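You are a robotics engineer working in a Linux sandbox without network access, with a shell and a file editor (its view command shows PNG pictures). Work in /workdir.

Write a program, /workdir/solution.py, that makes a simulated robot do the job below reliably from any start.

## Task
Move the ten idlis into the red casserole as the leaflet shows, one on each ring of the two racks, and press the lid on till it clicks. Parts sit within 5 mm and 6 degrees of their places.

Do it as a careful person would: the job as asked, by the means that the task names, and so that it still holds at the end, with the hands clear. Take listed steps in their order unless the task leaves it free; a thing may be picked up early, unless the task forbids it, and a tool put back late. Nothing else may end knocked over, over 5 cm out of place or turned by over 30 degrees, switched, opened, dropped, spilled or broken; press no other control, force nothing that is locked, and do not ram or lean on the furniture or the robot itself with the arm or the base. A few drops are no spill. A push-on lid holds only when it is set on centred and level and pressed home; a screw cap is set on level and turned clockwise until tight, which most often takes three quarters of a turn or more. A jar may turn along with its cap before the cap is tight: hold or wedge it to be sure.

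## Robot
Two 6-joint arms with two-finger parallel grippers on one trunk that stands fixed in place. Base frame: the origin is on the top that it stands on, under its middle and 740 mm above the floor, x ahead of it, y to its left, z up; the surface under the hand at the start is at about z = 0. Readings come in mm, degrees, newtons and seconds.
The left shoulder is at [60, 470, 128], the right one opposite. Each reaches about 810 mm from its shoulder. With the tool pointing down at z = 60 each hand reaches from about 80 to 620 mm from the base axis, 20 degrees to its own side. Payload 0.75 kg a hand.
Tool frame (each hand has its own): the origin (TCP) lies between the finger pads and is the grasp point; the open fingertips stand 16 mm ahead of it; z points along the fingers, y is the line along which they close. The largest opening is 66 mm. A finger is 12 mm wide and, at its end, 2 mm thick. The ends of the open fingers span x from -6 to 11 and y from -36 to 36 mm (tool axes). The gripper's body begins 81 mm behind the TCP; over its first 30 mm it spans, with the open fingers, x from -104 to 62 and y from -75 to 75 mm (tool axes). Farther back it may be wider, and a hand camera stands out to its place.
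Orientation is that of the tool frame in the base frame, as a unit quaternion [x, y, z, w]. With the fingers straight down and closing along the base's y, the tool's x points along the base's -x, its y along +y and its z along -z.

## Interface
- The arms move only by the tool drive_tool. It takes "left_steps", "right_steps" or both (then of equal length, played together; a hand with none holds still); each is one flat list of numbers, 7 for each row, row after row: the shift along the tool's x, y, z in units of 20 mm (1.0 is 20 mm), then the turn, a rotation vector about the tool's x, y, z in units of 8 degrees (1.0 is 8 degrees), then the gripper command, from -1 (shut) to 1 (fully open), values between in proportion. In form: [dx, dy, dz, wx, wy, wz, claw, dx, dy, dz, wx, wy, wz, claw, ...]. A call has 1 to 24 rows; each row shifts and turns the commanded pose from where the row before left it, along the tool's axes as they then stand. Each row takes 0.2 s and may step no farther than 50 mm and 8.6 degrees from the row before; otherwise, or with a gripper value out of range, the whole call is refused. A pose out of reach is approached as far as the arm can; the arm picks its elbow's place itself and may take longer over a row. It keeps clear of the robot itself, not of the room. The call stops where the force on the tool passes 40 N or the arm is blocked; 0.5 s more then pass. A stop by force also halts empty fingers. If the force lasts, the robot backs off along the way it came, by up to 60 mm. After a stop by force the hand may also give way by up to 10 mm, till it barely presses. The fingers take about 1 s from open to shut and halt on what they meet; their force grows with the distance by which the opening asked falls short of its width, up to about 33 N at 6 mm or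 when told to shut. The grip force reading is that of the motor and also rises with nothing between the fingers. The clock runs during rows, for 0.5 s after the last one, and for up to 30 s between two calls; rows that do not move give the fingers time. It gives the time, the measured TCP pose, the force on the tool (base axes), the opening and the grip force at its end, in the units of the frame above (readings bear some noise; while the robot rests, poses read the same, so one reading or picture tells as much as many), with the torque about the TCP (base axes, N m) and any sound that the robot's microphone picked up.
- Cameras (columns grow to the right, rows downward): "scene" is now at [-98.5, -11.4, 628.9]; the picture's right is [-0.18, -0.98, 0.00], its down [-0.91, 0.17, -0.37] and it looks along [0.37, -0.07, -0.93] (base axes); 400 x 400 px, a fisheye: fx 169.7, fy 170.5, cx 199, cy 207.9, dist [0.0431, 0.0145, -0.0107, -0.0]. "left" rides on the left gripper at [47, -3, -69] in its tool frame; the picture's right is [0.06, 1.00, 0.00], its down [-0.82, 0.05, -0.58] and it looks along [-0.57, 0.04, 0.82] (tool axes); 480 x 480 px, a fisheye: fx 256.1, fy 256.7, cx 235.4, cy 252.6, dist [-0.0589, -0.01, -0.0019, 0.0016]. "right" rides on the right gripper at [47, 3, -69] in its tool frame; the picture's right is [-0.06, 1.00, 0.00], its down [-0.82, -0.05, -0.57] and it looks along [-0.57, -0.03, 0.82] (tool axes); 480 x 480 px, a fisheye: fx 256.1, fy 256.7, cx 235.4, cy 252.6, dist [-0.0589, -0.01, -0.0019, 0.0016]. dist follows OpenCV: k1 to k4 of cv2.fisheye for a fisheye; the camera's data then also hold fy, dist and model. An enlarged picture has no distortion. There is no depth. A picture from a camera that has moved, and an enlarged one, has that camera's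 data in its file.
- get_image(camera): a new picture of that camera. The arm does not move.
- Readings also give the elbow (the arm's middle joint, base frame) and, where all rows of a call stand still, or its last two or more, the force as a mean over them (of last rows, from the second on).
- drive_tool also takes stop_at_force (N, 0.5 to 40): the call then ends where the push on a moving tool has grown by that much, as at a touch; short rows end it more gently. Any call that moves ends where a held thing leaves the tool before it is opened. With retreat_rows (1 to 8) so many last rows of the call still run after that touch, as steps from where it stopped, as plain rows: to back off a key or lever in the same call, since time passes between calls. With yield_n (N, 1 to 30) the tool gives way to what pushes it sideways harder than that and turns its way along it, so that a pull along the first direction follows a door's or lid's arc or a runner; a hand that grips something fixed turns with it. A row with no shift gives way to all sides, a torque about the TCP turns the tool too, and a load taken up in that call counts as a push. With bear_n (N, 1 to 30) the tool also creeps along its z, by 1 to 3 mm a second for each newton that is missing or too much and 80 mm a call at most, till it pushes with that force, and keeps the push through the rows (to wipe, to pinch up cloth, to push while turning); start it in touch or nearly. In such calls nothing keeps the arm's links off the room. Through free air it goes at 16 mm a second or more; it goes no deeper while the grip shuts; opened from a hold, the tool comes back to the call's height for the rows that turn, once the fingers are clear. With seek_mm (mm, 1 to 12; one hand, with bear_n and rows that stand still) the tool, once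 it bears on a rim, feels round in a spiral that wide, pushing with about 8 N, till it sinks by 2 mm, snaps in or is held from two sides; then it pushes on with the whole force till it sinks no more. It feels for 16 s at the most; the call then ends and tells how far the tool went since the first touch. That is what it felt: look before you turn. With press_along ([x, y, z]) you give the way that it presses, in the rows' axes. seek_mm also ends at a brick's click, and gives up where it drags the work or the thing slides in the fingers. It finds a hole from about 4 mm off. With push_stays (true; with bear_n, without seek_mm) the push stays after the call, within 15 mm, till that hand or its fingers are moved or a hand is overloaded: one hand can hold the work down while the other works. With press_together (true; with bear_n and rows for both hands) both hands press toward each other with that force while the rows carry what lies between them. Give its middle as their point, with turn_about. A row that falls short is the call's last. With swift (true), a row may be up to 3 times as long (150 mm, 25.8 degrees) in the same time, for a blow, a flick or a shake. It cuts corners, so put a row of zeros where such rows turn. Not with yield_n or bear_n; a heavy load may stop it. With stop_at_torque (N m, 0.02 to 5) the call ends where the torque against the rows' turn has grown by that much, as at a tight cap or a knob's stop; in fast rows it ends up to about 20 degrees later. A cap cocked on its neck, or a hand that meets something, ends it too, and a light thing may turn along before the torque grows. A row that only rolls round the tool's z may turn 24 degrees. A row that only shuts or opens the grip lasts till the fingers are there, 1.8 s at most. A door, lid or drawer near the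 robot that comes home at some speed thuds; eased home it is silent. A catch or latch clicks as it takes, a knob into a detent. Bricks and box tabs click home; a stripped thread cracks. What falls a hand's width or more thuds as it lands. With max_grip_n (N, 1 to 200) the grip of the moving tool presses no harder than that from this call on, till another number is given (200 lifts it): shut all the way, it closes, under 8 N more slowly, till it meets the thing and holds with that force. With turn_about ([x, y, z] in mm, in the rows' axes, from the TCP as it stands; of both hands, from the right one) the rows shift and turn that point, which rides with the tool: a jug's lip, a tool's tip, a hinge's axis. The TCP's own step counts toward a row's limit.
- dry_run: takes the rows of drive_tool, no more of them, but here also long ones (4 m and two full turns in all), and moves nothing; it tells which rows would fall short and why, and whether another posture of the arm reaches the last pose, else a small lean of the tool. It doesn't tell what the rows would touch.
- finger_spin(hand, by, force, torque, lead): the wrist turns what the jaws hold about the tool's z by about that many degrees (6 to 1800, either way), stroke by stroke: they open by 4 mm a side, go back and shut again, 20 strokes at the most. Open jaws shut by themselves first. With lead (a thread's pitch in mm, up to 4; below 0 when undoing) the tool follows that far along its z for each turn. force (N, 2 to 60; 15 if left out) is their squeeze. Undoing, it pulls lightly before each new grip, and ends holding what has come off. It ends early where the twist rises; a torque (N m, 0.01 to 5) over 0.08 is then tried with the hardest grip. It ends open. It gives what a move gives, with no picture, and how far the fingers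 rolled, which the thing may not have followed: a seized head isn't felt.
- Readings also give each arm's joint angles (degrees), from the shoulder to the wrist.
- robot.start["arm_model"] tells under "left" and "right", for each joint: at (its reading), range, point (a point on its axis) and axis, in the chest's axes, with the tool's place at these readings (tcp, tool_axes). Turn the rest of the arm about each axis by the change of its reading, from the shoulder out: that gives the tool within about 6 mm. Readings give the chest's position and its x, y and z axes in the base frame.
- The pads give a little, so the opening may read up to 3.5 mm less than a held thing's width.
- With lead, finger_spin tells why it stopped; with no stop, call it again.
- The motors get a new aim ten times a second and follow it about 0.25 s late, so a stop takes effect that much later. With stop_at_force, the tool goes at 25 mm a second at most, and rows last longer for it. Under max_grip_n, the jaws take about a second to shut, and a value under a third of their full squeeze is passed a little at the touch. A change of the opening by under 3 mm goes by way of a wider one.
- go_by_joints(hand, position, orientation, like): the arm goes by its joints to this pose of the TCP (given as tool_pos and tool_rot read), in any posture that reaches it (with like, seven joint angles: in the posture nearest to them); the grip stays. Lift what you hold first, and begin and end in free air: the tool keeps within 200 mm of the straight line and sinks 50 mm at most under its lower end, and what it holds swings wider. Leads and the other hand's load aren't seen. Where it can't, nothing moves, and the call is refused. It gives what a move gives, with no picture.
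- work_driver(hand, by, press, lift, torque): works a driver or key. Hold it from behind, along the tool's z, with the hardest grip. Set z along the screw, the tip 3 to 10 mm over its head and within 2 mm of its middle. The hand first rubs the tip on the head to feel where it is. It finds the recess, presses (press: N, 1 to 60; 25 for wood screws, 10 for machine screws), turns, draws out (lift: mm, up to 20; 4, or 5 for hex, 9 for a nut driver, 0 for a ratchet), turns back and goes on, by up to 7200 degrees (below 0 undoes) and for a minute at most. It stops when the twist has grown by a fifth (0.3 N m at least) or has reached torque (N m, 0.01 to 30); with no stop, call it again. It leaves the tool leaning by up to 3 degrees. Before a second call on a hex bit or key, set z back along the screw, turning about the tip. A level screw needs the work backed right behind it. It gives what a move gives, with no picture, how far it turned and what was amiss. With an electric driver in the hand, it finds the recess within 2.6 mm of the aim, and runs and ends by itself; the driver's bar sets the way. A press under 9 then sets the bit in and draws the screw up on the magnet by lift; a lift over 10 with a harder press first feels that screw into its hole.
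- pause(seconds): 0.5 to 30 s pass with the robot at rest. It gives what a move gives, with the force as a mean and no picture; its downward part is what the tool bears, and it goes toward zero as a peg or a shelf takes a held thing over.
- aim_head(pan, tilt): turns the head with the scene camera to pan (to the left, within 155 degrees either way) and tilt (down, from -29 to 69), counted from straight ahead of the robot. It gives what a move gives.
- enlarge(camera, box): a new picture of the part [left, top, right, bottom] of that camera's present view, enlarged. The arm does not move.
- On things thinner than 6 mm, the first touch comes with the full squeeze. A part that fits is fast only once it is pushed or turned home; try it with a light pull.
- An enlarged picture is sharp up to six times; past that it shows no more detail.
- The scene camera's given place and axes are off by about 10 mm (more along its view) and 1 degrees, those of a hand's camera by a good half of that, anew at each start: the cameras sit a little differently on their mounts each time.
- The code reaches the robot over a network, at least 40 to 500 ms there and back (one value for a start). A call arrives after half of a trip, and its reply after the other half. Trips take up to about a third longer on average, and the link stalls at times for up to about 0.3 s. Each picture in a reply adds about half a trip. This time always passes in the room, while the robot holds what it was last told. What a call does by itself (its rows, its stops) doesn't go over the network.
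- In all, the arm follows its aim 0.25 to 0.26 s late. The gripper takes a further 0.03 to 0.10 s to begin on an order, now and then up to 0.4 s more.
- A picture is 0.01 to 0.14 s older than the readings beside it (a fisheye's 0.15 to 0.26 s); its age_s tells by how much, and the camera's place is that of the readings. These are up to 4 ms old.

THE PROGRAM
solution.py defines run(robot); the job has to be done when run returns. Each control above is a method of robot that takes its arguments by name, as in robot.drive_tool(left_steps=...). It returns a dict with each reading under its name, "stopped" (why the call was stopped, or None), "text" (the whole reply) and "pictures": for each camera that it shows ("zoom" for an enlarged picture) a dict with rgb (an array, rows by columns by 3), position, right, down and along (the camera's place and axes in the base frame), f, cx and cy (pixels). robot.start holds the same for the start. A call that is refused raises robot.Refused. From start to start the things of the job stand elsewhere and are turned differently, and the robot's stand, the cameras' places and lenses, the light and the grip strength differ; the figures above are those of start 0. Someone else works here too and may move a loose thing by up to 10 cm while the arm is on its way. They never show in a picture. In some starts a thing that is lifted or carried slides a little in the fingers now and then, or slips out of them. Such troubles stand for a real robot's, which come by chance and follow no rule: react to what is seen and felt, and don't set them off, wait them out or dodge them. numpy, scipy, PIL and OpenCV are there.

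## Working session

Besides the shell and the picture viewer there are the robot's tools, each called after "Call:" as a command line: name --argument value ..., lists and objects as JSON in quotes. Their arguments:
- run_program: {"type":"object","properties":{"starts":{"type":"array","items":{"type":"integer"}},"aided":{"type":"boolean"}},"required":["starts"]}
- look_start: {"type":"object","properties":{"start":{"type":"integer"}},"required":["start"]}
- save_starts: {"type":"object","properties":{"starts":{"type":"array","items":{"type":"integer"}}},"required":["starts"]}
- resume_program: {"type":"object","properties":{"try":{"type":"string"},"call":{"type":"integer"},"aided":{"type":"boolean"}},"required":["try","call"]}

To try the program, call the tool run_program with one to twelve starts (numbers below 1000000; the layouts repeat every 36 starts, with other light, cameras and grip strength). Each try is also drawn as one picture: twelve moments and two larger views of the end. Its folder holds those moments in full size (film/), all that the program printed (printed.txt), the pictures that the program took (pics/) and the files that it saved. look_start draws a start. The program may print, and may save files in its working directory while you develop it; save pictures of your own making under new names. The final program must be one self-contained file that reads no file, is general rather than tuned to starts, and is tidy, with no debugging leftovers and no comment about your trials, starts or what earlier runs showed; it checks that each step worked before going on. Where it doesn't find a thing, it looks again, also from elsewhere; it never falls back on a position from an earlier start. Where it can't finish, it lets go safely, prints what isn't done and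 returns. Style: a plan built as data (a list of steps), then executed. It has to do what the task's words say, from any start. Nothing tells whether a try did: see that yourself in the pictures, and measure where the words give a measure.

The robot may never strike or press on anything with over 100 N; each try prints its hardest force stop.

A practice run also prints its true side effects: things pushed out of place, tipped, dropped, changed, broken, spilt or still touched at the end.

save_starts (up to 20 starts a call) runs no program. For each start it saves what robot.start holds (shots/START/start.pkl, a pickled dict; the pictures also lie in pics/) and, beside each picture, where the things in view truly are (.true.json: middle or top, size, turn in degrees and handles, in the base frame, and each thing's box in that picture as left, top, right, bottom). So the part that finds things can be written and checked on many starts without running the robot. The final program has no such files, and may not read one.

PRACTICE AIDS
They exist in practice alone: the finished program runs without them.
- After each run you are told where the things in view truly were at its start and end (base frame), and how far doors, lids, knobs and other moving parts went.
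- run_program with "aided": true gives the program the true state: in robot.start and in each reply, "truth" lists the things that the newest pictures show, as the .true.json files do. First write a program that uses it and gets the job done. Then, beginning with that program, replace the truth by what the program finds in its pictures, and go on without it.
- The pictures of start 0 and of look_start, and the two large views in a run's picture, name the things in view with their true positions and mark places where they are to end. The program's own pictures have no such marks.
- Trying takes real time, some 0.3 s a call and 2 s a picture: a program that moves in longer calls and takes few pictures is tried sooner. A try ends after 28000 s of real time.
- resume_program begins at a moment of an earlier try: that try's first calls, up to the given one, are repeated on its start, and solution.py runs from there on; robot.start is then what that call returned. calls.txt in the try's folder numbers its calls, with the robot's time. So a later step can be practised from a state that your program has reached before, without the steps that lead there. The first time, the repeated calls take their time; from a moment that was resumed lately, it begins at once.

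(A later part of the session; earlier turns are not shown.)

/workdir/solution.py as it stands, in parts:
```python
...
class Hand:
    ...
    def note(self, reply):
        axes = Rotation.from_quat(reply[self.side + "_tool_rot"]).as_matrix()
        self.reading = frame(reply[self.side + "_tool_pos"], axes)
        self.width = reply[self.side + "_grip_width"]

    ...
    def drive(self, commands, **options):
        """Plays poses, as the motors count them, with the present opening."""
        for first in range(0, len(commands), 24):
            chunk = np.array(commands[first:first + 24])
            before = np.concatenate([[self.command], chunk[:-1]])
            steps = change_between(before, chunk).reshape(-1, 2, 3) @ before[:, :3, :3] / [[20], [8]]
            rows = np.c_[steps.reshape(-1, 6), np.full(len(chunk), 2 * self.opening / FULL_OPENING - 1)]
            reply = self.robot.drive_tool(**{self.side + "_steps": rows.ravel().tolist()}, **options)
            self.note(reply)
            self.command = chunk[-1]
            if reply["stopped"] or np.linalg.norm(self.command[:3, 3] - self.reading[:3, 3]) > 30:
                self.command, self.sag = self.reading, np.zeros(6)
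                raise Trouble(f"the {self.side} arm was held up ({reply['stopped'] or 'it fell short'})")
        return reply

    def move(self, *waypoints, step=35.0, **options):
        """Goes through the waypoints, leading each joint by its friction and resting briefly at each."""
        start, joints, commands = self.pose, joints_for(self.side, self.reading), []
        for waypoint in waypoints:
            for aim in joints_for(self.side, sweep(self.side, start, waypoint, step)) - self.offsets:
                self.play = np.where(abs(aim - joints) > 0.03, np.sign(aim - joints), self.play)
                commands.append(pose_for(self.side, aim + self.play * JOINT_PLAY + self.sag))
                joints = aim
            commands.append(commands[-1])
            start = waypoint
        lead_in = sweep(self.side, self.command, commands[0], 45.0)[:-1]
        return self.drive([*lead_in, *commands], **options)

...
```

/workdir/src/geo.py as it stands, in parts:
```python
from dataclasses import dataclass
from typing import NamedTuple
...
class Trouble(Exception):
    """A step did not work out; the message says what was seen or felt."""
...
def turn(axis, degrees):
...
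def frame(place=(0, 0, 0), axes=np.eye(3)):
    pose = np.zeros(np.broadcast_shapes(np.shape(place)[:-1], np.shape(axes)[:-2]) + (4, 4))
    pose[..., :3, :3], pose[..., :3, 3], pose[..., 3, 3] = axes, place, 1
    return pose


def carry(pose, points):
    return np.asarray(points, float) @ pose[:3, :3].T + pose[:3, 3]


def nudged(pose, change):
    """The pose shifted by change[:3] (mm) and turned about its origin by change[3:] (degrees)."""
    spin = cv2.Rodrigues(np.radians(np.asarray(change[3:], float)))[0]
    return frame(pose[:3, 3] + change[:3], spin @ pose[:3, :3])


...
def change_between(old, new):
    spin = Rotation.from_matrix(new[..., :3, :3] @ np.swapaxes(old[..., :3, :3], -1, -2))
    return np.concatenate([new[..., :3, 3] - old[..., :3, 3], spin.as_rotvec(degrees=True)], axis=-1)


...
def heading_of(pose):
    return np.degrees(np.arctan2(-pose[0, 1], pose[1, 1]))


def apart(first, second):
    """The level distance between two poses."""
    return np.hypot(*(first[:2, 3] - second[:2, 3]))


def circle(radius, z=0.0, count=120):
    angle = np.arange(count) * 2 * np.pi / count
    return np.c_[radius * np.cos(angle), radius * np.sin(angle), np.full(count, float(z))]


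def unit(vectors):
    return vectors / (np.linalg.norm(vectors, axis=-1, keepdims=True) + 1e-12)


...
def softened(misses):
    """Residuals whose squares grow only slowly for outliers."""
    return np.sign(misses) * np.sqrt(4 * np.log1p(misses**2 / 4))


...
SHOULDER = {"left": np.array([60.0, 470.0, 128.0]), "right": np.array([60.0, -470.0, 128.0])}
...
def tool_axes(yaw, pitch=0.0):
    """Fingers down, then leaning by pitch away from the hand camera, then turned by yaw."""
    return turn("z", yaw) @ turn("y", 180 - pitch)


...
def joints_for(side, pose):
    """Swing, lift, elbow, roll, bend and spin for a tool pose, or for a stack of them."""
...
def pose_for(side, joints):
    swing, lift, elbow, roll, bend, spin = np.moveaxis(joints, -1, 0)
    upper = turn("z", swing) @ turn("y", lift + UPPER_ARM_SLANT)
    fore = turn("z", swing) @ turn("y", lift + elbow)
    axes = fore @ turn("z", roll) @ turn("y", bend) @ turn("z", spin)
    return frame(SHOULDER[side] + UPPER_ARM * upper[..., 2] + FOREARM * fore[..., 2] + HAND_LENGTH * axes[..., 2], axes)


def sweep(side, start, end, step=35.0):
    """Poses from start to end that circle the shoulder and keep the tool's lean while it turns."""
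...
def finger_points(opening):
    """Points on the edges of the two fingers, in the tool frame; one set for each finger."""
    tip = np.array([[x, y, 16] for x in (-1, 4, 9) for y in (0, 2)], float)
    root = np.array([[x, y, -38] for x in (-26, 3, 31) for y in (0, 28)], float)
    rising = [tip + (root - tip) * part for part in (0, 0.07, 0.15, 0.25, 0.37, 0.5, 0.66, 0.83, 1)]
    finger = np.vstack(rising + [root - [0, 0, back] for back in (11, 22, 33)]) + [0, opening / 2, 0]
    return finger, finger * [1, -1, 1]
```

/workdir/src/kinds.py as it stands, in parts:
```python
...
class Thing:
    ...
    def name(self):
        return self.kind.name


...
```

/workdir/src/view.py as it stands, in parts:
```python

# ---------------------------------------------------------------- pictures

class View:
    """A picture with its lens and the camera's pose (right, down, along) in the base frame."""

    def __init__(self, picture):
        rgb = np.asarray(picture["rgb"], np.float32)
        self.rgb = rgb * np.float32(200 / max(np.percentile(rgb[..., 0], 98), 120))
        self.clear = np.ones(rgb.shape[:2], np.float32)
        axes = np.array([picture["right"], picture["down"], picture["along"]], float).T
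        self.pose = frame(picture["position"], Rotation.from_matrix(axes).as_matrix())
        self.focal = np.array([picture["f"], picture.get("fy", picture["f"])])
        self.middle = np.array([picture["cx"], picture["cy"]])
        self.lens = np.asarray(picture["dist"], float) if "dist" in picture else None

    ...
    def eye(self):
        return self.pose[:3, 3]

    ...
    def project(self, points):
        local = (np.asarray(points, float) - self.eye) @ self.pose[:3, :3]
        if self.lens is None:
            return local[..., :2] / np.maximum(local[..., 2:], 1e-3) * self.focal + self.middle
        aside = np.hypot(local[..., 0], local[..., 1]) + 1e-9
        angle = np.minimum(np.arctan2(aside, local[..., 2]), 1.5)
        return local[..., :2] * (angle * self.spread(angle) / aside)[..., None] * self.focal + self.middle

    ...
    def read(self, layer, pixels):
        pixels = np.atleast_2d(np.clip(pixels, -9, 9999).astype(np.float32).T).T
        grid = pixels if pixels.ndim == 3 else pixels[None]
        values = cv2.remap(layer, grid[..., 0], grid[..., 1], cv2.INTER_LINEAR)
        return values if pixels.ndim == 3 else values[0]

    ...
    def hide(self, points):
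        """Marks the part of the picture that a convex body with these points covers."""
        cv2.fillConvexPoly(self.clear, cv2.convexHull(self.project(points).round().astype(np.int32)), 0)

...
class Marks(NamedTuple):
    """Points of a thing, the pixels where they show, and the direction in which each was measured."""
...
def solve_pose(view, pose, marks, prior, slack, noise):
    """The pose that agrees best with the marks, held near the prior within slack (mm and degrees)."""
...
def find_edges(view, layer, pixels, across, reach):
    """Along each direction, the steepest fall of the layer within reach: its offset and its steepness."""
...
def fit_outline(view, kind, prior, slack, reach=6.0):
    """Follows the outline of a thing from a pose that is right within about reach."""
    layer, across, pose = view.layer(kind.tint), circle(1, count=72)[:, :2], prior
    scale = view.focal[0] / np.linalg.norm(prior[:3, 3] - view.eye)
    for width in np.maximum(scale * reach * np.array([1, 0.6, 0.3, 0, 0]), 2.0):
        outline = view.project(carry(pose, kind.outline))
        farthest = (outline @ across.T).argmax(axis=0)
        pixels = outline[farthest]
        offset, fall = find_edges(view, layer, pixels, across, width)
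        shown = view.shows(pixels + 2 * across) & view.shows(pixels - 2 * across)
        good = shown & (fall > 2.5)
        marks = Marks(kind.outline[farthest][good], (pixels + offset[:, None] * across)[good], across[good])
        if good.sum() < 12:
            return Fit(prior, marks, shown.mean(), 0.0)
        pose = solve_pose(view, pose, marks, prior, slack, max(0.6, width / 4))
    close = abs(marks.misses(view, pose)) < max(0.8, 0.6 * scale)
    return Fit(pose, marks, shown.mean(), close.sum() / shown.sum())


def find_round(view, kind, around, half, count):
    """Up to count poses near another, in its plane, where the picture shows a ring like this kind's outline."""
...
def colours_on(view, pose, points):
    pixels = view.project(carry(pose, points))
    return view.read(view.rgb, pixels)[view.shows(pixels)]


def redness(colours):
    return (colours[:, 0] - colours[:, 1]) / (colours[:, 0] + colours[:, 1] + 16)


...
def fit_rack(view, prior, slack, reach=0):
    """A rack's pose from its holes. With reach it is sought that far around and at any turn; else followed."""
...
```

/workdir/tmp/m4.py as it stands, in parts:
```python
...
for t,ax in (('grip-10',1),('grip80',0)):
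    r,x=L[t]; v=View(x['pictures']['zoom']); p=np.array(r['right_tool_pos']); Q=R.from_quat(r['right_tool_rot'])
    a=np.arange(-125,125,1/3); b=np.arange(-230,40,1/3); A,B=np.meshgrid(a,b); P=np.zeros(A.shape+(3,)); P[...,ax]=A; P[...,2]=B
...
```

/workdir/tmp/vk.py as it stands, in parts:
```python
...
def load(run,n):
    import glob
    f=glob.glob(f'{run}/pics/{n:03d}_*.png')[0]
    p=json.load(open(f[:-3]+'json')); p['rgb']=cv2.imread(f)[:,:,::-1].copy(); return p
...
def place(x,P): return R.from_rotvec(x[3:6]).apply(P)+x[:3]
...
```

View /workdir/tmp/a.png

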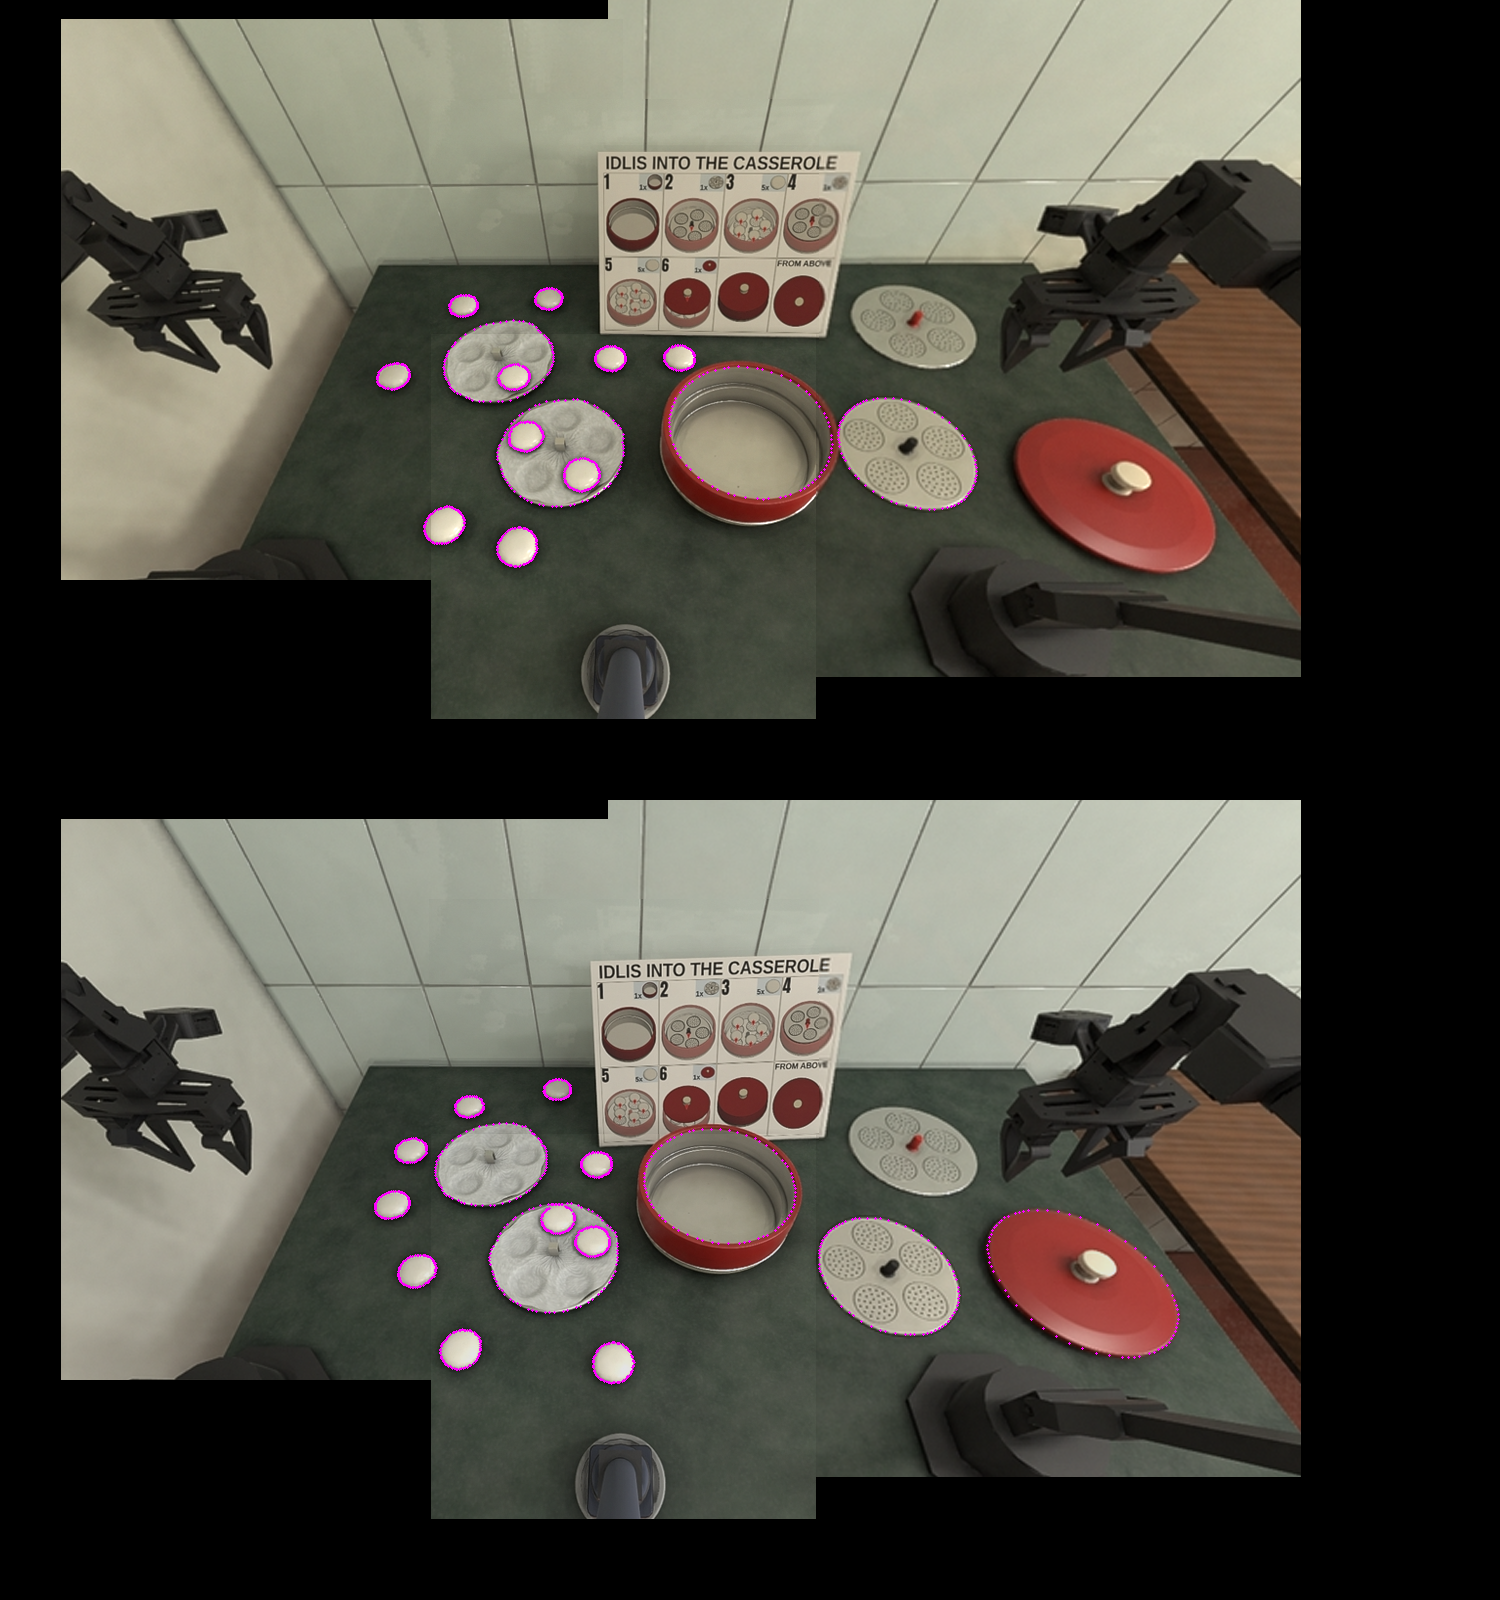

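```bash
cd /workdir && python -c "
import pickle
s=pickle.load(open('shots/0/start.pkl','rb'))
for k in ('left','right'): print([(j['at'],j['range']) for j in s['arm_model'][k]['joints']] if 'joints' in s['arm_model'][k] else s['arm_model'][k])
"
cat > src/sight.py <<'EOF'


# ---------------------------------------------------------------- finding things

LEAFLET_WIDTH, LEAFLET_DEPTH, LEAFLET_HEIGHT = 420.0, 193.0, 265.0
TABLE, TABLE_HALF = frame([400, -130, 0]), 820.0
ROUGH = np.array([15, 15, 8, 1.5, 1.5, 20])
LEVEL = np.array([15, 15, 2, 0.3, 0.3, 20])


class Head:
    """The scene camera. It gives one sharp view of the table, stitched from enlarged parts."""
    PARTS = ([195, 110, 355, 270], [60, 120, 205, 265], [140, 180, 260, 300], [140, 110, 260, 230])
    error_spread = np.array([10, 10, 12, 1, 1, 1])

    def __init__(self, robot):
        self.robot, self.errors = robot, np.zeros(6)

    def true_camera(self, reported):
        return nudged(reported, self.errors)

    def look(self):
        focal, size, middle = 480.0, (1400, 800), np.array([620.0, 400.0])
        rgb, filled = np.zeros(size[::-1] + (3,), np.float32), np.zeros(size[::-1], bool)
        for box in self.PARTS:
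            part = self.robot.enlarge(camera="scene", box=box)["pictures"]["zoom"]
            grow = focal / part["f"]
            warp = np.c_[grow * np.eye(2), middle - grow * np.array([part["cx"], part["cy"]])]
            piece = cv2.warpAffine(np.float32(part["rgb"]), warp, size, flags=cv2.INTER_CUBIC,
                                   borderMode=cv2.BORDER_REPLICATE)
            covered = cv2.warpAffine(np.ones(np.shape(part["rgb"])[:2], np.float32), warp, size) > 0.99
            if (covered & filled).any():
                piece *= rgb[covered & filled].mean(axis=0) / piece[covered & filled].mean(axis=0)
            rgb[covered], filled = piece[covered], filled | covered
        view = View(dict(part, rgb=rgb, f=focal, cx=middle[0], cy=middle[1]), self)
        view.clear = np.float32(filled)
        return view


def knob_kind(view, pose):
    """Tells the racks, by their red or black knobs, from the steamer plates with their grey posts."""
    knob, face = (colours_on(view, pose, circle(radius, z, 24)) for radius, z in ((3, 22), (40, 3)))
    if not len(knob) or not len(face):
        return None
    if np.median(redness(knob)) > 0.2:
        return LARGE_RACK
    return SMALL_RACK if np.median(knob) < 0.4 * np.median(face) else PLATE


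def looks_like(view, kind, pose):
    """Whether the colours within a fitted outline suit the kind."""
    if kind in (*RACKS, PLATE):
        return knob_kind(view, pose) is kind
    inside = colours_on(view, pose, circle(0.6 * kind.radius, kind.profile[0][1], 36))
    if len(inside) < 6:
        return False
    if kind is IDLI:
        return np.median(inside) > 60 and np.median(redness(inside)) < 0.12
    return (np.median(redness(inside)) > 0.2) == (kind is LID)


def find_things(view, kind, around, half, count, slack):
    """Fits of up to count things of a kind within half of a pose, the clearest first."""
    fits = []
    for guess in find_round(view, kind, around, half, count + 5):
        if kind is IDLI or looks_like(view, kind, guess):
            fit = fit_outline(view, kind, guess, slack, reach=4 + kind.radius / 12)
            if (fit.shown > 0.45 and fit.matched > (0.75 if kind is IDLI else 0.5) and looks_like(view, kind, fit.pose)
                    and all(apart(fit.pose, other.pose) > kind.radius for other in fits)):
                fits.append(fit)
    return sorted(fits, key=lambda fit: -fit.matched * np.sqrt(fit.shown))[:count]


def find_leaflet(view):
    """The pose of the standing leaflet, from where its light front meets the dark table."""
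    half, layer = LEAFLET_WIDTH / 2, np.log(cv2.GaussianBlur(view.layer(BRIGHT), (0, 0), 1.0) + 8)
    along, up = np.linspace(-half + 15, half - 15, 24), np.linspace(10, 70, 6)
    edges = np.array([(y, 0) for y in along] + [(y, z) for y in (-half, half) for z in up])
    inward = np.array([(0, 1)] * len(along) + [(y, 0) for y in (1, -1) for _ in up])

    def front(points):
        y, z = points.T
        return np.c_[(z / LEAFLET_HEIGHT - 1) * LEAFLET_DEPTH / 2, y, z]

    places = np.dstack(np.meshgrid(np.arange(450, 780, 4), np.arange(-450, 250, 4), [0])).reshape(-1, 1, 3)
    best = (0.0, None)
    for yaw in range(-12, 13, 2):
        inner, outer = (view.read(layer, view.project(places + front(edges + 5 * way * inward) @ turn("z", yaw).T))
                        for way in (1, -1))
        score = np.clip(inner - outer, 0, 0.6).mean(axis=1)
        if score.max() > best[0]:
            best = (score.max(), frame(places[score.argmax(), 0], turn("z", yaw)))
    return best[1] if best[0] > 0.25 else None
EOF
cat > src/calib.py <<'EOF'


# ---------------------------------------------------------------- calibration

FINGER_EDGES = [((-1, 33, 16), (-10.3, 33, -34), 14), ((0.5, 33, 16), (7.5, 33, 16), 6),
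                ((8.75, 35, 16), (15.6, 45.2, -14), 14)]


def find_fingers(hand, views):
    """Where the edges of the open fingers show in the mean of a hand's pictures."""
    points = np.vstack([np.linspace(start, end, count + 1)[1:] for start, end, count in FINGER_EDGES])
    ahead = points + np.vstack([np.tile(0.1 * unit(np.subtract(end, start)), (count, 1))
                                for start, end, count in FINGER_EDGES])
    points, ahead = (np.vstack([half, half * [1, -1, 1]]) for half in (points, ahead))
    view = copy.copy(views[0])
    view.pose, view.clear = hand.mount, np.ones_like(view.clear)
    darkness = -np.sqrt(np.mean([other.rgb.mean(axis=2) for other in views], axis=0).clip(0))
    pixels = view.project(points)
    across = unit(view.project(ahead) - pixels)[:, ::-1] * [1, -1]
    middles = view.project(np.c_[np.full(len(points), 4), 34 * np.sign(points[:, 1]), np.zeros(len(points))])
    across *= np.sign(((pixels - middles) * across).sum(axis=1))[:, None]

    shifts = np.mgrid[-18:19, -12:13, -22:23].reshape(3, -1).T.astype(float)
    tried, blurred = view.project(points + shifts[:, None]), cv2.GaussianBlur(darkness, (0, 0), 1.0)
    fall = view.read(blurred, tried - 2 * across) - view.read(blurred, tried + 2 * across)
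    pose = frame(shifts[np.clip(fall, -1, 1.5).mean(axis=1).argmax()])
    for reach in (4.0, 2.5):
        pixels = view.project(carry(pose, points))
        offset, _ = find_edges(view, darkness, pixels, across, reach)
        marks = Marks(points, pixels + offset[:, None] * across, across)
        pose = solve_pose(view, pose, marks, np.eye(4), np.array([20, 20, 20, 0.3, 0.3, 0.3]), 0.5)
    if np.median(abs(marks.misses(view, pose))) > 1.0:
        raise Trouble(f"the {hand.side} camera does not show the fingertips clearly")
    hand.errors[6:] = change_between(np.eye(4), np.linalg.inv(pose))
    return view, marks


def adjust(cameras, fingers, sightings, footing):
    """Finds the errors of the arms and cameras, and the things' places, under which all pictures agree.

    A sighting is (view, thing, marks); footing gives the height at which a thing rests and its doubt."""
    things = list(dict.fromkeys(thing for _, thing, _ in sightings))
    views = list(dict.fromkeys(view for view, _, _ in sightings))
    starts = [thing.pose for thing in things]
    heights, doubts = np.array([footing(thing) for thing in things]).T
    spread = np.concatenate([camera.error_spread for camera in cameras])
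    ends = np.cumsum([len(camera.errors) for camera in cameras])

    def misses(values):
        *errors, changes = np.split(values, ends)
        changes = changes.reshape(-1, 4)
        for camera, error in zip(cameras, errors):
            camera.errors = error.copy()
        for thing, start, (x, y, z, yaw) in zip(things, starts, changes):
            thing.pose = frame(start[:3, 3] + [x, y, z], turn("z", heading_of(start) + yaw))
        for view in views:
            view.pose = view.camera.true_camera(view.reported)
        seen = [(marks, marks.misses(view, thing.pose)) for view, thing, marks in sightings]
        for hand, (view, marks) in fingers.items():
            view.pose = hand.true_mount
            seen.append((marks, 2 * marks.misses(view, np.eye(4))))
        return np.concatenate([softened(miss / 0.7) * np.sqrt(12 / len(marks.points)) for marks, miss in seen]
                              + [values[:ends[-1]] / spread, (changes / 50).ravel(),
                                 ([thing.pose[2, 3] for thing in things] - heights) / doubts])

    start = np.concatenate([camera.errors for camera in cameras] + [np.zeros(4 * len(things))])
    misses(optimize.least_squares(misses, start, x_scale="jac", max_nfev=15, ftol=1e-3).x)
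EOF
python - <<'EOF'
s=open('/workdir/src/geo.py').read()
s=s.replace("from dataclasses","import copy\nfrom dataclasses")
open('/workdir/src/geo.py','w').write(s)
s=open('/workdir/src/view.py').read()
s=s.replace("def __init__(self, picture):","def __init__(self, picture, camera=None):")
s=s.replace('''        self.pose = frame(picture["position"], Rotation.from_matrix(axes).as_matrix())
''','''        self.camera, self.reported = camera, frame(picture["position"], Rotation.from_matrix(axes).as_matrix())
        self.pose = camera.true_camera(self.reported) if camera else self.reported
''')
open('/workdir/src/view.py','w').write(s)
EOF
cat > src/hand.py <<'EOF'


# ---------------------------------------------------------------- moving a hand

JOINT_PLAY = np.array([0.08, 0.38, 0.42, 0.12, 0.18, 0.16])
JOINT_GRAIN = np.array([0.04, 0.05, 0.06, 0.12, 0.1, 0.3])
FULL_OPENING = 66.0


class Hand:
    """One arm with its camera. Its poses are true ones: the readings, corrected by what the cameras have shown."""
    error_spread = np.array([1.5, 1, 1.5, 3, 2, 2.5, 8, 5, 10, 0.4, 0.4, 0.4])

    def __init__(self, robot, side):
        self.robot, self.side = robot, side
        self.errors = np.zeros(12)  # of the six joints' readings, then of the camera's mount
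        self.play = np.zeros(6)     # the way each joint last moved
        self.sag = np.zeros(6)      # how far each joint stays behind its command
        self.opening = FULL_OPENING
        self.held = self.hold = None  # the thing in the fingers and its pose in the tool frame
        self.note(robot.start)
        self.command = self.reading
        self.mount = np.linalg.inv(self.reading) @ View(robot.start["pictures"][side]).pose
        self.rest = frame(SHOULDER[side] * [1, 1, 0] + [240, 0, 240], tool_axes(0))

    def note(self, reply):
        axes = Rotation.from_quat(reply[self.side + "_tool_rot"]).as_matrix()
        self.reading = frame(reply[self.side + "_tool_pos"], axes)
        self.width = reply[self.side + "_grip_width"]

    def corrected(self, reading):
        return pose_for(self.side, joints_for(self.side, reading) + self.errors[:6])

    @property
    def pose(self):
        return self.corrected(self.reading)

    @property
    def true_mount(self):
        return nudged(np.eye(4), self.errors[6:]) @ self.mount

    def true_camera(self, reported):
        return self.corrected(reported @ np.linalg.inv(self.mount)) @ self.true_mount

    def look(self):
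        view = View(self.robot.get_image(camera=self.side)["pictures"][self.side], self)
        view.width = self.width
        self.mask(view)
        return view

    def mask(self, view):
        """Marks what the fingers and the rim of the lens hide."""
        rows, columns = np.indices(view.clear.shape)
        view.clear = np.float32(np.hypot(columns - view.middle[0], rows - view.middle[1]) < view.focal[0])
        for finger in finger_points(view.width - 1.5):
            view.hide(carry(view.pose @ np.linalg.inv(self.true_mount), finger))

    def start_afresh(self, reading):
        """Goes by the joints to a pose in free air, so that the command is known exactly again."""
        self.note(self.robot.go_by_joints(hand=self.side, position=reading[:3, 3].tolist(),
                                          orientation=Rotation.from_matrix(reading[:3, :3]).as_quat().tolist()))
        self.command, self.play = reading, np.zeros(6)

    def drive(self, commands, **options):
        """Plays poses, as the motors count them, with the present opening."""
        for first in range(0, len(commands), 24):
            chunk = np.array(commands[first:first + 24])
            before = np.concatenate([[self.command], chunk[:-1]])
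            steps = change_between(before, chunk).reshape(-1, 2, 3) @ before[:, :3, :3] / [[20], [8]]
            rows = np.c_[steps.reshape(-1, 6), np.full(len(chunk), 2 * self.opening / FULL_OPENING - 1)]
            reply = self.robot.drive_tool(**{self.side + "_steps": rows.ravel().tolist()}, **options)
            self.note(reply)
            self.command = chunk[-1]
            if reply["stopped"] or np.linalg.norm(self.command[:3, 3] - self.reading[:3, 3]) > 30:
                self.command, self.sag = self.reading, np.zeros(6)
                raise Trouble(f"the {self.side} arm was held up ({reply['stopped'] or 'it fell short'})")
        return reply

    def move(self, *waypoints, step=35.0, **options):
        """Goes through the waypoints, leading each joint by its friction and resting briefly at each."""
        start, joints, commands = self.pose, joints_for(self.side, self.reading), []
        for waypoint in waypoints:
            for aim in joints_for(self.side, sweep(self.side, start, waypoint, step)) - self.errors[:6]:
                self.play = np.where(abs(aim - joints) > 0.02, np.sign(aim - joints), self.play)
                commands.append(pose_for(self.side, aim + self.play * JOINT_PLAY + self.sag))
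                joints = aim
            commands.append(commands[-1])
            start = waypoint
        lead_in = sweep(self.side, self.command, commands[0], 45.0)[:-1]
        return self.drive([*lead_in, *commands], **options)

    def settle(self, target, within=0.8):
        """Trims the command, joint by joint, until the tool rests at the target; gives the distance left."""
        for tries_left in range(5, -1, -1):
            miss = np.linalg.norm(self.pose[:3, 3] - target[:3, 3])
            if miss < within or not tries_left:
                return miss
            lag = joints_for(self.side, target) - joints_for(self.side, self.pose)
            lag *= abs(lag) > JOINT_GRAIN
            self.play = np.where(lag != 0, np.sign(lag), self.play)
            before, self.sag = self.sag, np.clip(self.sag + lag, -2, 2)
            aim = joints_for(self.side, target) - self.errors[:6]
            self.drive([pose_for(self.side, aim + self.play * JOINT_PLAY + self.sag)] * 2)

    def set_opening(self, opening, **options):
        self.opening = opening
        return self.drive([self.command] * 2, **options)
EOF
sed -i 's/before, self.sag = self.sag, np.clip/self.sag = np.clip/' src/hand.py
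```

```text
{'at': [50.65, 9.12, 0.0, 77.1, 0.08, 94.68, 50.35], 'range': [[-175.0, 175.0], [-104.0, 70.0], [0.0, 0.0], [2.0, 178.0], [-175.0, 175.0], [-105.0, 126.0], [-175.0, 175.0]], 'point': [[60.0, 470.0, -48.0], [60.0, 470.0, 0.0], [60.0, 470.0, 0.0], [127.4, 387.8, 286.8], [254.0, 233.4, 300.0], [317.3, 156.3, 306.5], [316.1, 157.5, 201.8]], 'axis': [[0.0, 0.0, -1.0], [0.7732, 0.6341, 0.0], [0.0, 0.0, 0.0], [0.7732, 0.6341, 0.0], [-0.6327, 0.7716, -0.0658], [0.7733, 0.634, -0.0015], [0.0111, -0.0113, 0.9999]], 'slides': [False, False, False, False, False, False, False], 'tcp': [315.1, 158.5, 106.8], 'tool_axes': [[-0.9999, 0.0044, 0.0104], [0.0045, 0.9999, 0.0112], [-0.0104, 0.0113, -0.9999]]}
{'at': [52.62, 20.05, 0.0, 61.39, 0.02, 99.31, 52.34], 'range': [[-175.0, 175.0], [-104.0, 70.0], [0.0, 0.0], [2.0, 178.0], [-175.0, 175.0], [-105.0, 126.0], [-175.0, 175.0]], 'point': [[60.0, -470.0, -48.0], [60.0, -470.0, 0.0], [60.0, -470.0, 0.0], [156.4, -343.8, 261.4], [276.5, -186.6, 291.2], [336.5, -108.1, 306.1], [335.6, -109.1, 201.4]], 'axis': [[0.0, 0.0, 1.0], [-0.7947, 0.607, 0.0], [0.0, 0.0, 0.0], [-0.7947, 0.607, 0.0], [0.6003, 0.7858, 0.1489], [-0.7947, 0.607, 0.0003], [-0.0082, -0.0103, -0.9999]], 'slides': [False, False, False, False, False, False, False], 'tcp': [334.9, -110.1, 106.4], 'tool_axes': [[-1.0, -0.0042, 0.0074], [-0.0043, 0.9999, -0.0102], [-0.0074, -0.0103, -0.9999]]}
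```

```bash
cd /workdir && python - <<'EOF'
s=open('src/view.py').read()
s=s.replace("    layer, across, pose = view.layer(kind.tint), circle(1, count=72)[:, :2], prior\n","    layer, across, pose = view.layer(kind.tint), circle(1, count=72)[:, :2], prior\n    slack = np.r_[slack[:5], 0.1]\n")
open('src/view.py','w').write(s)
EOF
cat > src/world.py <<'EOF'


# ---------------------------------------------------------------- what is where

class World:
    """The robot and all that it knows of the things on the table."""

    def __init__(self, robot):
        self.robot, self.head = robot, Head(robot)
        self.hands = {side: Hand(robot, side) for side in SHOULDER}
        self.things, self.leaflet = [], None

    def every(self, *kinds):
        return [thing for thing in self.things if thing.kind in kinds]

    def footing(self, thing):
        """The height at which a loose thing rests, and how far that is in doubt."""
        gap = min([apart(thing.pose, plate.pose) for plate in self.every(PLATE)], default=np.inf)
        if thing.kind is not IDLI or gap > 125:
            return 0.0, 0.4
        return (5.0, 1.0) if gap < 85 else (2.0, 3.0)

    def survey(self, slack):
        view = self.head.look()
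        self.things = []
        for kind, count in ((CASSEROLE, 1), (LID, 1), (SMALL_RACK, 1), (LARGE_RACK, 1), (PLATE, 2), (IDLI, 10)):
            self.things += [Thing(kind, fit.pose) for fit in find_things(view, kind, TABLE, TABLE_HALF, count, slack)]
        self.leaflet = find_leaflet(view)
        return view

    def sightings(self, view, doubt):
        """The marks of the known things near a camera, each sought within doubt of its place."""
        found = []
        for thing in self.every(IDLI, CASSEROLE, LID, *RACKS):
            by_hand = view.camera is not self.head
            if by_hand and apart(thing.pose, view.pose) > (200 if doubt > 30 else 330):
                continue
            if by_hand and thing.kind in RACKS:
                fit = fit_rack(view, thing.pose, ROUGH * [2, 2, 2, 4, 4, 1], reach=doubt)
                if fit.shown * fit.matched > 0.4:
                    if not any(other is thing for other in self.turned):
                        self.turned.append(thing)
                        thing.pose = frame(thing.pose[:3, 3], turn("z", heading_of(fit.pose)))
                    fifths = round((heading_of(fit.pose) - heading_of(thing.pose)) / 72)
                    found.append((view, thing, fit.marks._replace(points=fit.marks.points @ turn("z", 72 * fifths).T)))
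            else:
                found += [(view, thing, fit.marks)
                          for fit in find_things(view, thing.kind, thing.pose, doubt, 1, ROUGH * [1, 1, 2, 2, 2, 1])]
        return found

    def calibrate(self, overview, views):
        fingers = {hand: find_fingers(hand, [view for view in views if view.camera is hand])
                   for hand in self.hands.values()}
        self.turned = []
        for doubt in (48, 20, 10):
            for view in views:
                view.pose = view.camera.true_camera(view.reported)
                view.camera.mask(view)
            sightings = [sighting for view in (*views, overview) for sighting in self.sightings(view, doubt)]
            adjust([self.head, *self.hands.values()], fingers, sightings, self.footing)
            yield sightings
EOF
cat > tmp/t2.py <<'EOF'
exec(''.join(open(f'src/{n}.py').read() for n in ('geo','kinds','view','hand','sight','calib','world')))
import pickle,time,sys
np.set_printoptions(suppress=True,linewidth=200,precision=2)
NAMES={'red casserole':CASSEROLE,'small rack':SMALL_RACK,'large rack':LARGE_RACK,'red lid':LID,'small idli':IDLI,'muslin-lined steamer plate':PLATE}
def errs(W,truth):
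    for t in W.things:
        c=[np.r_[x['centre'][:2],x['foot_top_z'][0]] for x in truth if NAMES[x['name']] is t.kind]
        e=min((t.pose[:3,3]-p for p in c),key=np.linalg.norm); print('   ',t.name,t.pose[:3,3].round(),e.round(1))
class R: pass
OUT={}
for s in (0,1):
    L=pickle.load(open(f'runs/009_start{s}/log.pkl','rb'))['log']
    r=R(); r.start=pickle.load(open(f'shots/{s}/start.pkl','rb')); Z=iter([L[2],L[0],L[3],L[1]])
    r.enlarge=lambda **k:{'pictures':{'zoom':next(Z)['pic']}}
    W=World(r); t=time.time(); ov=W.survey(ROUGH); print('survey',time.time()-t,[x.name for x in W.things],W.leaflet[:2,3],heading_of(W.leaflet))
    views=[]
    for e in L[5:]:
        r.get_image=lambda camera:{'pictures':{camera:e['pic']}}; views.append(W.hands[e['h']].look())
    for S in W.calibrate(ov,views):
        print(len(S),time.time()-t,W.head.errors); [print(h.errors) for h in W.hands.values()]
    for v in [ov]+views: print([(th.name[:7],round(float(np.median(abs(m.misses(v,th.pose)))),2)) for vv,th,m in S if vv is v])
    errs(W,L[4]['truth']); OUT[s]=(W.things,ov,views)
    for v in [ov]+views: v.camera=None
    pickle.dump([[(t.name,t.pose) for t in W.things],[v.__dict__ for v in [ov]+views]],open(f'tmp/cal{s}.pkl','wb'))
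EOF
python tmp/t2.py
```

```text
survey 10.044452428817749 ['casserole', 'lid', 'small rack', 'large rack', 'steamer plate', 'steamer plate', 'idli', 'idli', 'idli', 'idli', 'idli', 'idli', 'idli', 'idli', 'idli', 'idli'] [ 658. -174.] -2.0Traceback (most recent call last):
  File "/workdir/tmp/t2.py", line 19, in <module>
    for S in W.calibrate(ov,views):
             ~~~~~~~~~~~^^^^^^^^^^
  File "<string>", line 737, in calibrate
  File "<string>", line 643, in find_fingers
  File "<string>", line 235, in read
cv2.error: OpenCV(4.12.0) /io/opencv/modules/imgproc/src/imgwarp.cpp:1713: error: (-215:Assertion failed) dst.cols < SHRT_MAX && dst.rows < SHRT_MAX && src.cols < SHRT_MAX && src.rows < SHRT_MAX in function 'remap'
```

```bash
cd /workdir && sed -i 's/np.mgrid\[-18:19, -12:13, -22:23\].reshape(3, -1).T.astype(float)/np.mgrid[-18:19:1.2, -12:13:1.2, -24:25:1.5].reshape(3, -1).T/' src/calib.py && sed -i 's/np.arange(450, 780, 4), np.arange(-450, 250, 4)/np.arange(500, 760, 5), np.arange(-380, 120, 5)/' src/sight.py && python tmp/t2.py
```

```text
survey 8.749644041061401 ['casserole', 'lid', 'small rack', 'large rack', 'steamer plate', 'steamer plate', 'idli', 'idli', 'idli', 'idli', 'idli', 'idli', 'idli', 'idli', 'idli', 'idli'] [ 660. -175.] -2.0
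33 41.67380714416504 [ 1.75 -3.68 -1.83  0.72 -0.24  0.47]
[-0.28  0.3  -0.24 -3.09 -1.2  -0.03  5.02  1.26 -9.86  0.17 -0.    0.1 ]
[ 0.02 -0.07  0.63 -0.81 -0.34  2.07  7.88 -1.74 -3.08  0.36 -0.25  0.3 ]
40 70.07296538352966 [ 1.81 -3.87 -2.01  0.73 -0.24  0.49]
[-0.24  0.29 -0.24 -3.14 -1.19 -0.08  5.04  1.29 -9.97  0.17 -0.04  0.08]
[ 0.02 -0.12  0.64 -0.84 -0.36  1.74  7.92 -1.75 -3.18  0.28 -0.16  0.23]
41 95.434321641922 [ 3.92 -5.37  0.38  0.87 -0.13  0.85]
[  0.54   0.     0.19  -3.55  -1.27   0.3    5.16   1.09 -10.17   0.13  -0.16   0.01]
[ 0.04 -0.39  0.8  -0.64 -1.01 -1.73  7.86 -2.13 -3.03 -0.5   0.08 -0.19]
[('cassero', 0.48), ('lid', 0.59), ('small r', 0.28), ('large r', 0.48), ('idli', 0.39), ('idli', 0.4), ('idli', 0.45), ('idli', 0.39), ('idli', 0.43), ('idli', 0.54), ('idli', 0.51), ('idli', 0.27), ('idli', 0.25), ('idli', 0.26)]
[('lid', 1.2)]
[('small r', 0.42)]
[('cassero', 0.65), ('small r', 0.21)]
[('large r', 0.23)]
[('small r', 0.3)]
[('cassero', 0.43)]
[('idli', 0.87), ('idli', 0.49), ('idli', 0.42), ('idli', 0.52)]
[('idli', 0.73), ('idli', 1.2), ('idli', 0.4), ('idli', 0.37)]
[('idli', 0.62), ('idli', 1.14), ('idli', 0.58), ('idli', 0.65)]
[('idli', 0.92), ('idli', 0.85), ('idli', 0.42)]
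[('idli', 0.46), ('idli', 0.9), ('idli', 0.55)]
[('idli', 0.48), ('idli', 0.62)]
    casserole [ 305. -173.   -2.] [-1.5 -0.7 -1.7]
    lid [ 253. -700.    1.] [-1.1  0.1  1.3]
    small rack [ 320. -433.    0.] [-0.5  0.4  0.2]
    large rack [ 601. -536.    0.] [-0.2 -0.5  0. ]
    steamer plate [497. 214.   4.] [ -8.4 -20.5   4.1]
    steamer plate [308.  90.   7.] [ -6.7 -14.5   7.1]
    idli [659. 155.  -0.] [-5.1 -5.7 -0.1]
    idli [462. 407.  -0.] [ 1.2 -6.8 -0.2]
    idli [504. -92.   0.] [-2.4 -1.9  0. ]
    idli [641. 321.  -0.] [-3.5 -6.8 -0.2]
    idli [502.  30.   0.] [-1.6 -2.9  0. ]
    idli [157. 148.   0.] [ 1.7 -2.7  0.5]
    idli [188. 255.   1.] [ 2.7 -4.6  0.6]
    idli [335. 158.   4.] [ 0.8 -3.6 -1.3]
    idli [456. 194.   5.] [-0.1 -4.7 -0.2]
    idli [266.  66.   6.] [-0.  -2.6  0.8]
survey 7.70807409286499 ['casserole', 'lid', 'small rack', 'large rack', 'steamer plate', 'steamer plate', 'idli', 'idli', 'idli', 'idli', 'idli', 'idli', 'idli', 'idli', 'idli', 'idli'] [ 645. -165.] 4.0
33 33.1490752696991 [11.12 -5.4  -0.6   0.28 -0.28  1.13]
[-0.43  0.59 -0.52  1.54  0.74  1.57  1.38  3.44  0.48  0.14 -0.33  0.57]
[ 2.15 -0.01  0.14 -3.9  -1.69  1.47  3.79 -1.54 -2.28  0.32  0.06  0.44]
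39 59.560014963150024 [11.13 -5.23 -0.62  0.29 -0.27  1.12]
[-0.44  0.56 -0.53  1.54  0.73  1.65  1.39  3.46  0.39  0.11 -0.4   0.61]
[ 2.16 -0.03  0.13 -3.9  -1.69  1.21  3.79 -1.56 -2.28  0.31  0.07  0.38]
40 82.27628993988037 [11.15 -5.12 -0.58  0.29 -0.27  1.11]
[-0.44  0.56 -0.54  1.54  0.73  1.66  1.39  3.47  0.37  0.09 -0.42  0.61]
[ 2.18 -0.05  0.13 -3.9  -1.68  0.94  3.8  -1.57 -2.33  0.28  0.1   0.33]
[('cassero', 0.35), ('lid', 0.72), ('small r', 0.26), ('large r', 0.45), ('idli', 0.43), ('idli', 0.53), ('idli', 0.59), ('idli', 0.47), ('idli', 0.77), ('idli', 0.8), ('idli', 0.67), ('idli', 0.81), ('idli', 0.31), ('idli', 0.22)]
[('lid', 0.68)]
[('small r', 0.3)]
[('small r', 0.35)]
[('large r', 0.3)]
[('lid', 7.24), ('small r', 0.22)]
[('cassero', 0.83), ('idli', 5.95)]
[('idli', 0.51), ('idli', 0.87), ('idli', 1.06), ('idli', 1.12), ('idli', 0.53)]
[('idli', 0.22), ('idli', 1.11), ('idli', 0.31), ('idli', 0.8)]
[('idli', 0.89), ('idli', 0.62), ('idli', 1.24), ('idli', 0.4)]
[('idli', 1.14), ('idli', 1.03)]
[('idli', 0.54), ('idli', 0.62)]
[('idli', 0.65)]
    casserole [ 398. -141.   -1.] [-1.   3.7 -1. ]
    lid [ 290. -678.    1.] [ 8.7 -1.2  0.5]
    small rack [ 296. -399.    0.] [4.5 1.6 0.1]
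    large rack [ 558. -521.   -0.] [ 6.8  5.6 -0.1]
    steamer plate [299. 100.  10.] [-16.1  -5.2  10.2]
    steamer plate [485. 225.  10.] [-20.1  -9.6  10.2]
    idli [498.  52.  -0.] [ 0.1  4.5 -0.2]
    idli [643. 306.   0.] [-3.9  4.2  0. ]
    idli [527. 387.   1.] [-2.5  2.9  0.6]
    idli [696. 140.  -0.] [-3.2  5.7 -0.1]
    idli [405. 385.  -0.] [-0.9  1.5 -0.1]
    idli [282. 311.  -0.] [ 0.8  1.4 -0.3]
    idli [162. 220.   0.] [0.8 0.8 0. ]
    idli [146.  13.  -1.] [ 2.1  2.3 -0.6]
    idli [334.  50.   6.] [-0.4  2.8  0.5]
    idli [376. 107.   5.] [ 0.1  1.9 -0.2]
```

```bash
cd /workdir && cat src/{geo,kinds,view,hand,sight,calib,world}.py > tmp/lib.py && sed -e '1s/.*/from lib import */' -e 's/for s in (0,1)/for s in (0,)/' tmp/t2.py > tmp/t2p.py && python -m cProfile -o tmp/prof tmp/t2p.py >/dev/null && python -c "
import pstats; pstats.Stats('tmp/prof').sort_stats('cumtime').print_stats(28)" | cut -c1-150 | tail -32; uptime
```

```text
   ncalls  tottime  percall  cumtime  percall filename:lineno(function)
    529/1    0.014    0.000   97.948   97.948 {built-in method builtins.exec}
        1    0.032    0.032   97.948   97.948 tmp/t2p.py:1(<module>)
        4    0.004    0.001   88.668   22.167 /workdir/tmp/lib.py:736(calibrate)
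        3    0.000    0.000   57.373   19.124 /workdir/tmp/lib.py:656(adjust)
     3058    2.788    0.001   55.236    0.018 /workdir/tmp/lib.py:667(misses)
      187    0.010    0.000   30.830    0.165 /workdir/tmp/lib.py:587(find_things)
       39    0.008    0.000   29.698    0.761 /workdir/tmp/lib.py:716(sightings)
    36744    0.570    0.000   27.145    0.001 /workdir/tmp/lib.py:460(true_camera)
   153545    1.549    0.000   24.824    0.000 /workdir/tmp/lib.py:258(misses)
      190    0.330    0.002   21.171    0.111 /workdir/tmp/lib.py:292(fit_outline)
   155072    9.839    0.000   20.888    0.000 /workdir/tmp/lib.py:221(project)
    36744    0.310    0.000   20.152    0.001 /workdir/tmp/lib.py:449(corrected)
     1010    0.029    0.000   19.769    0.020 /workdir/tmp/lib.py:270(solve_pose)
    31255    0.445    0.000   10.924    0.000 /workdir/tmp/lib.py:272(misses)
   100242    1.518    0.000   10.778    0.000 /workdir/tmp/lib.py:218(spread)
    36744    2.181    0.000   10.064    0.000 /workdir/tmp/lib.py:116(pose_for)


 23:49:18 up  1:05,  0 users,  load average: 0.98, 0.76, 0.40
```

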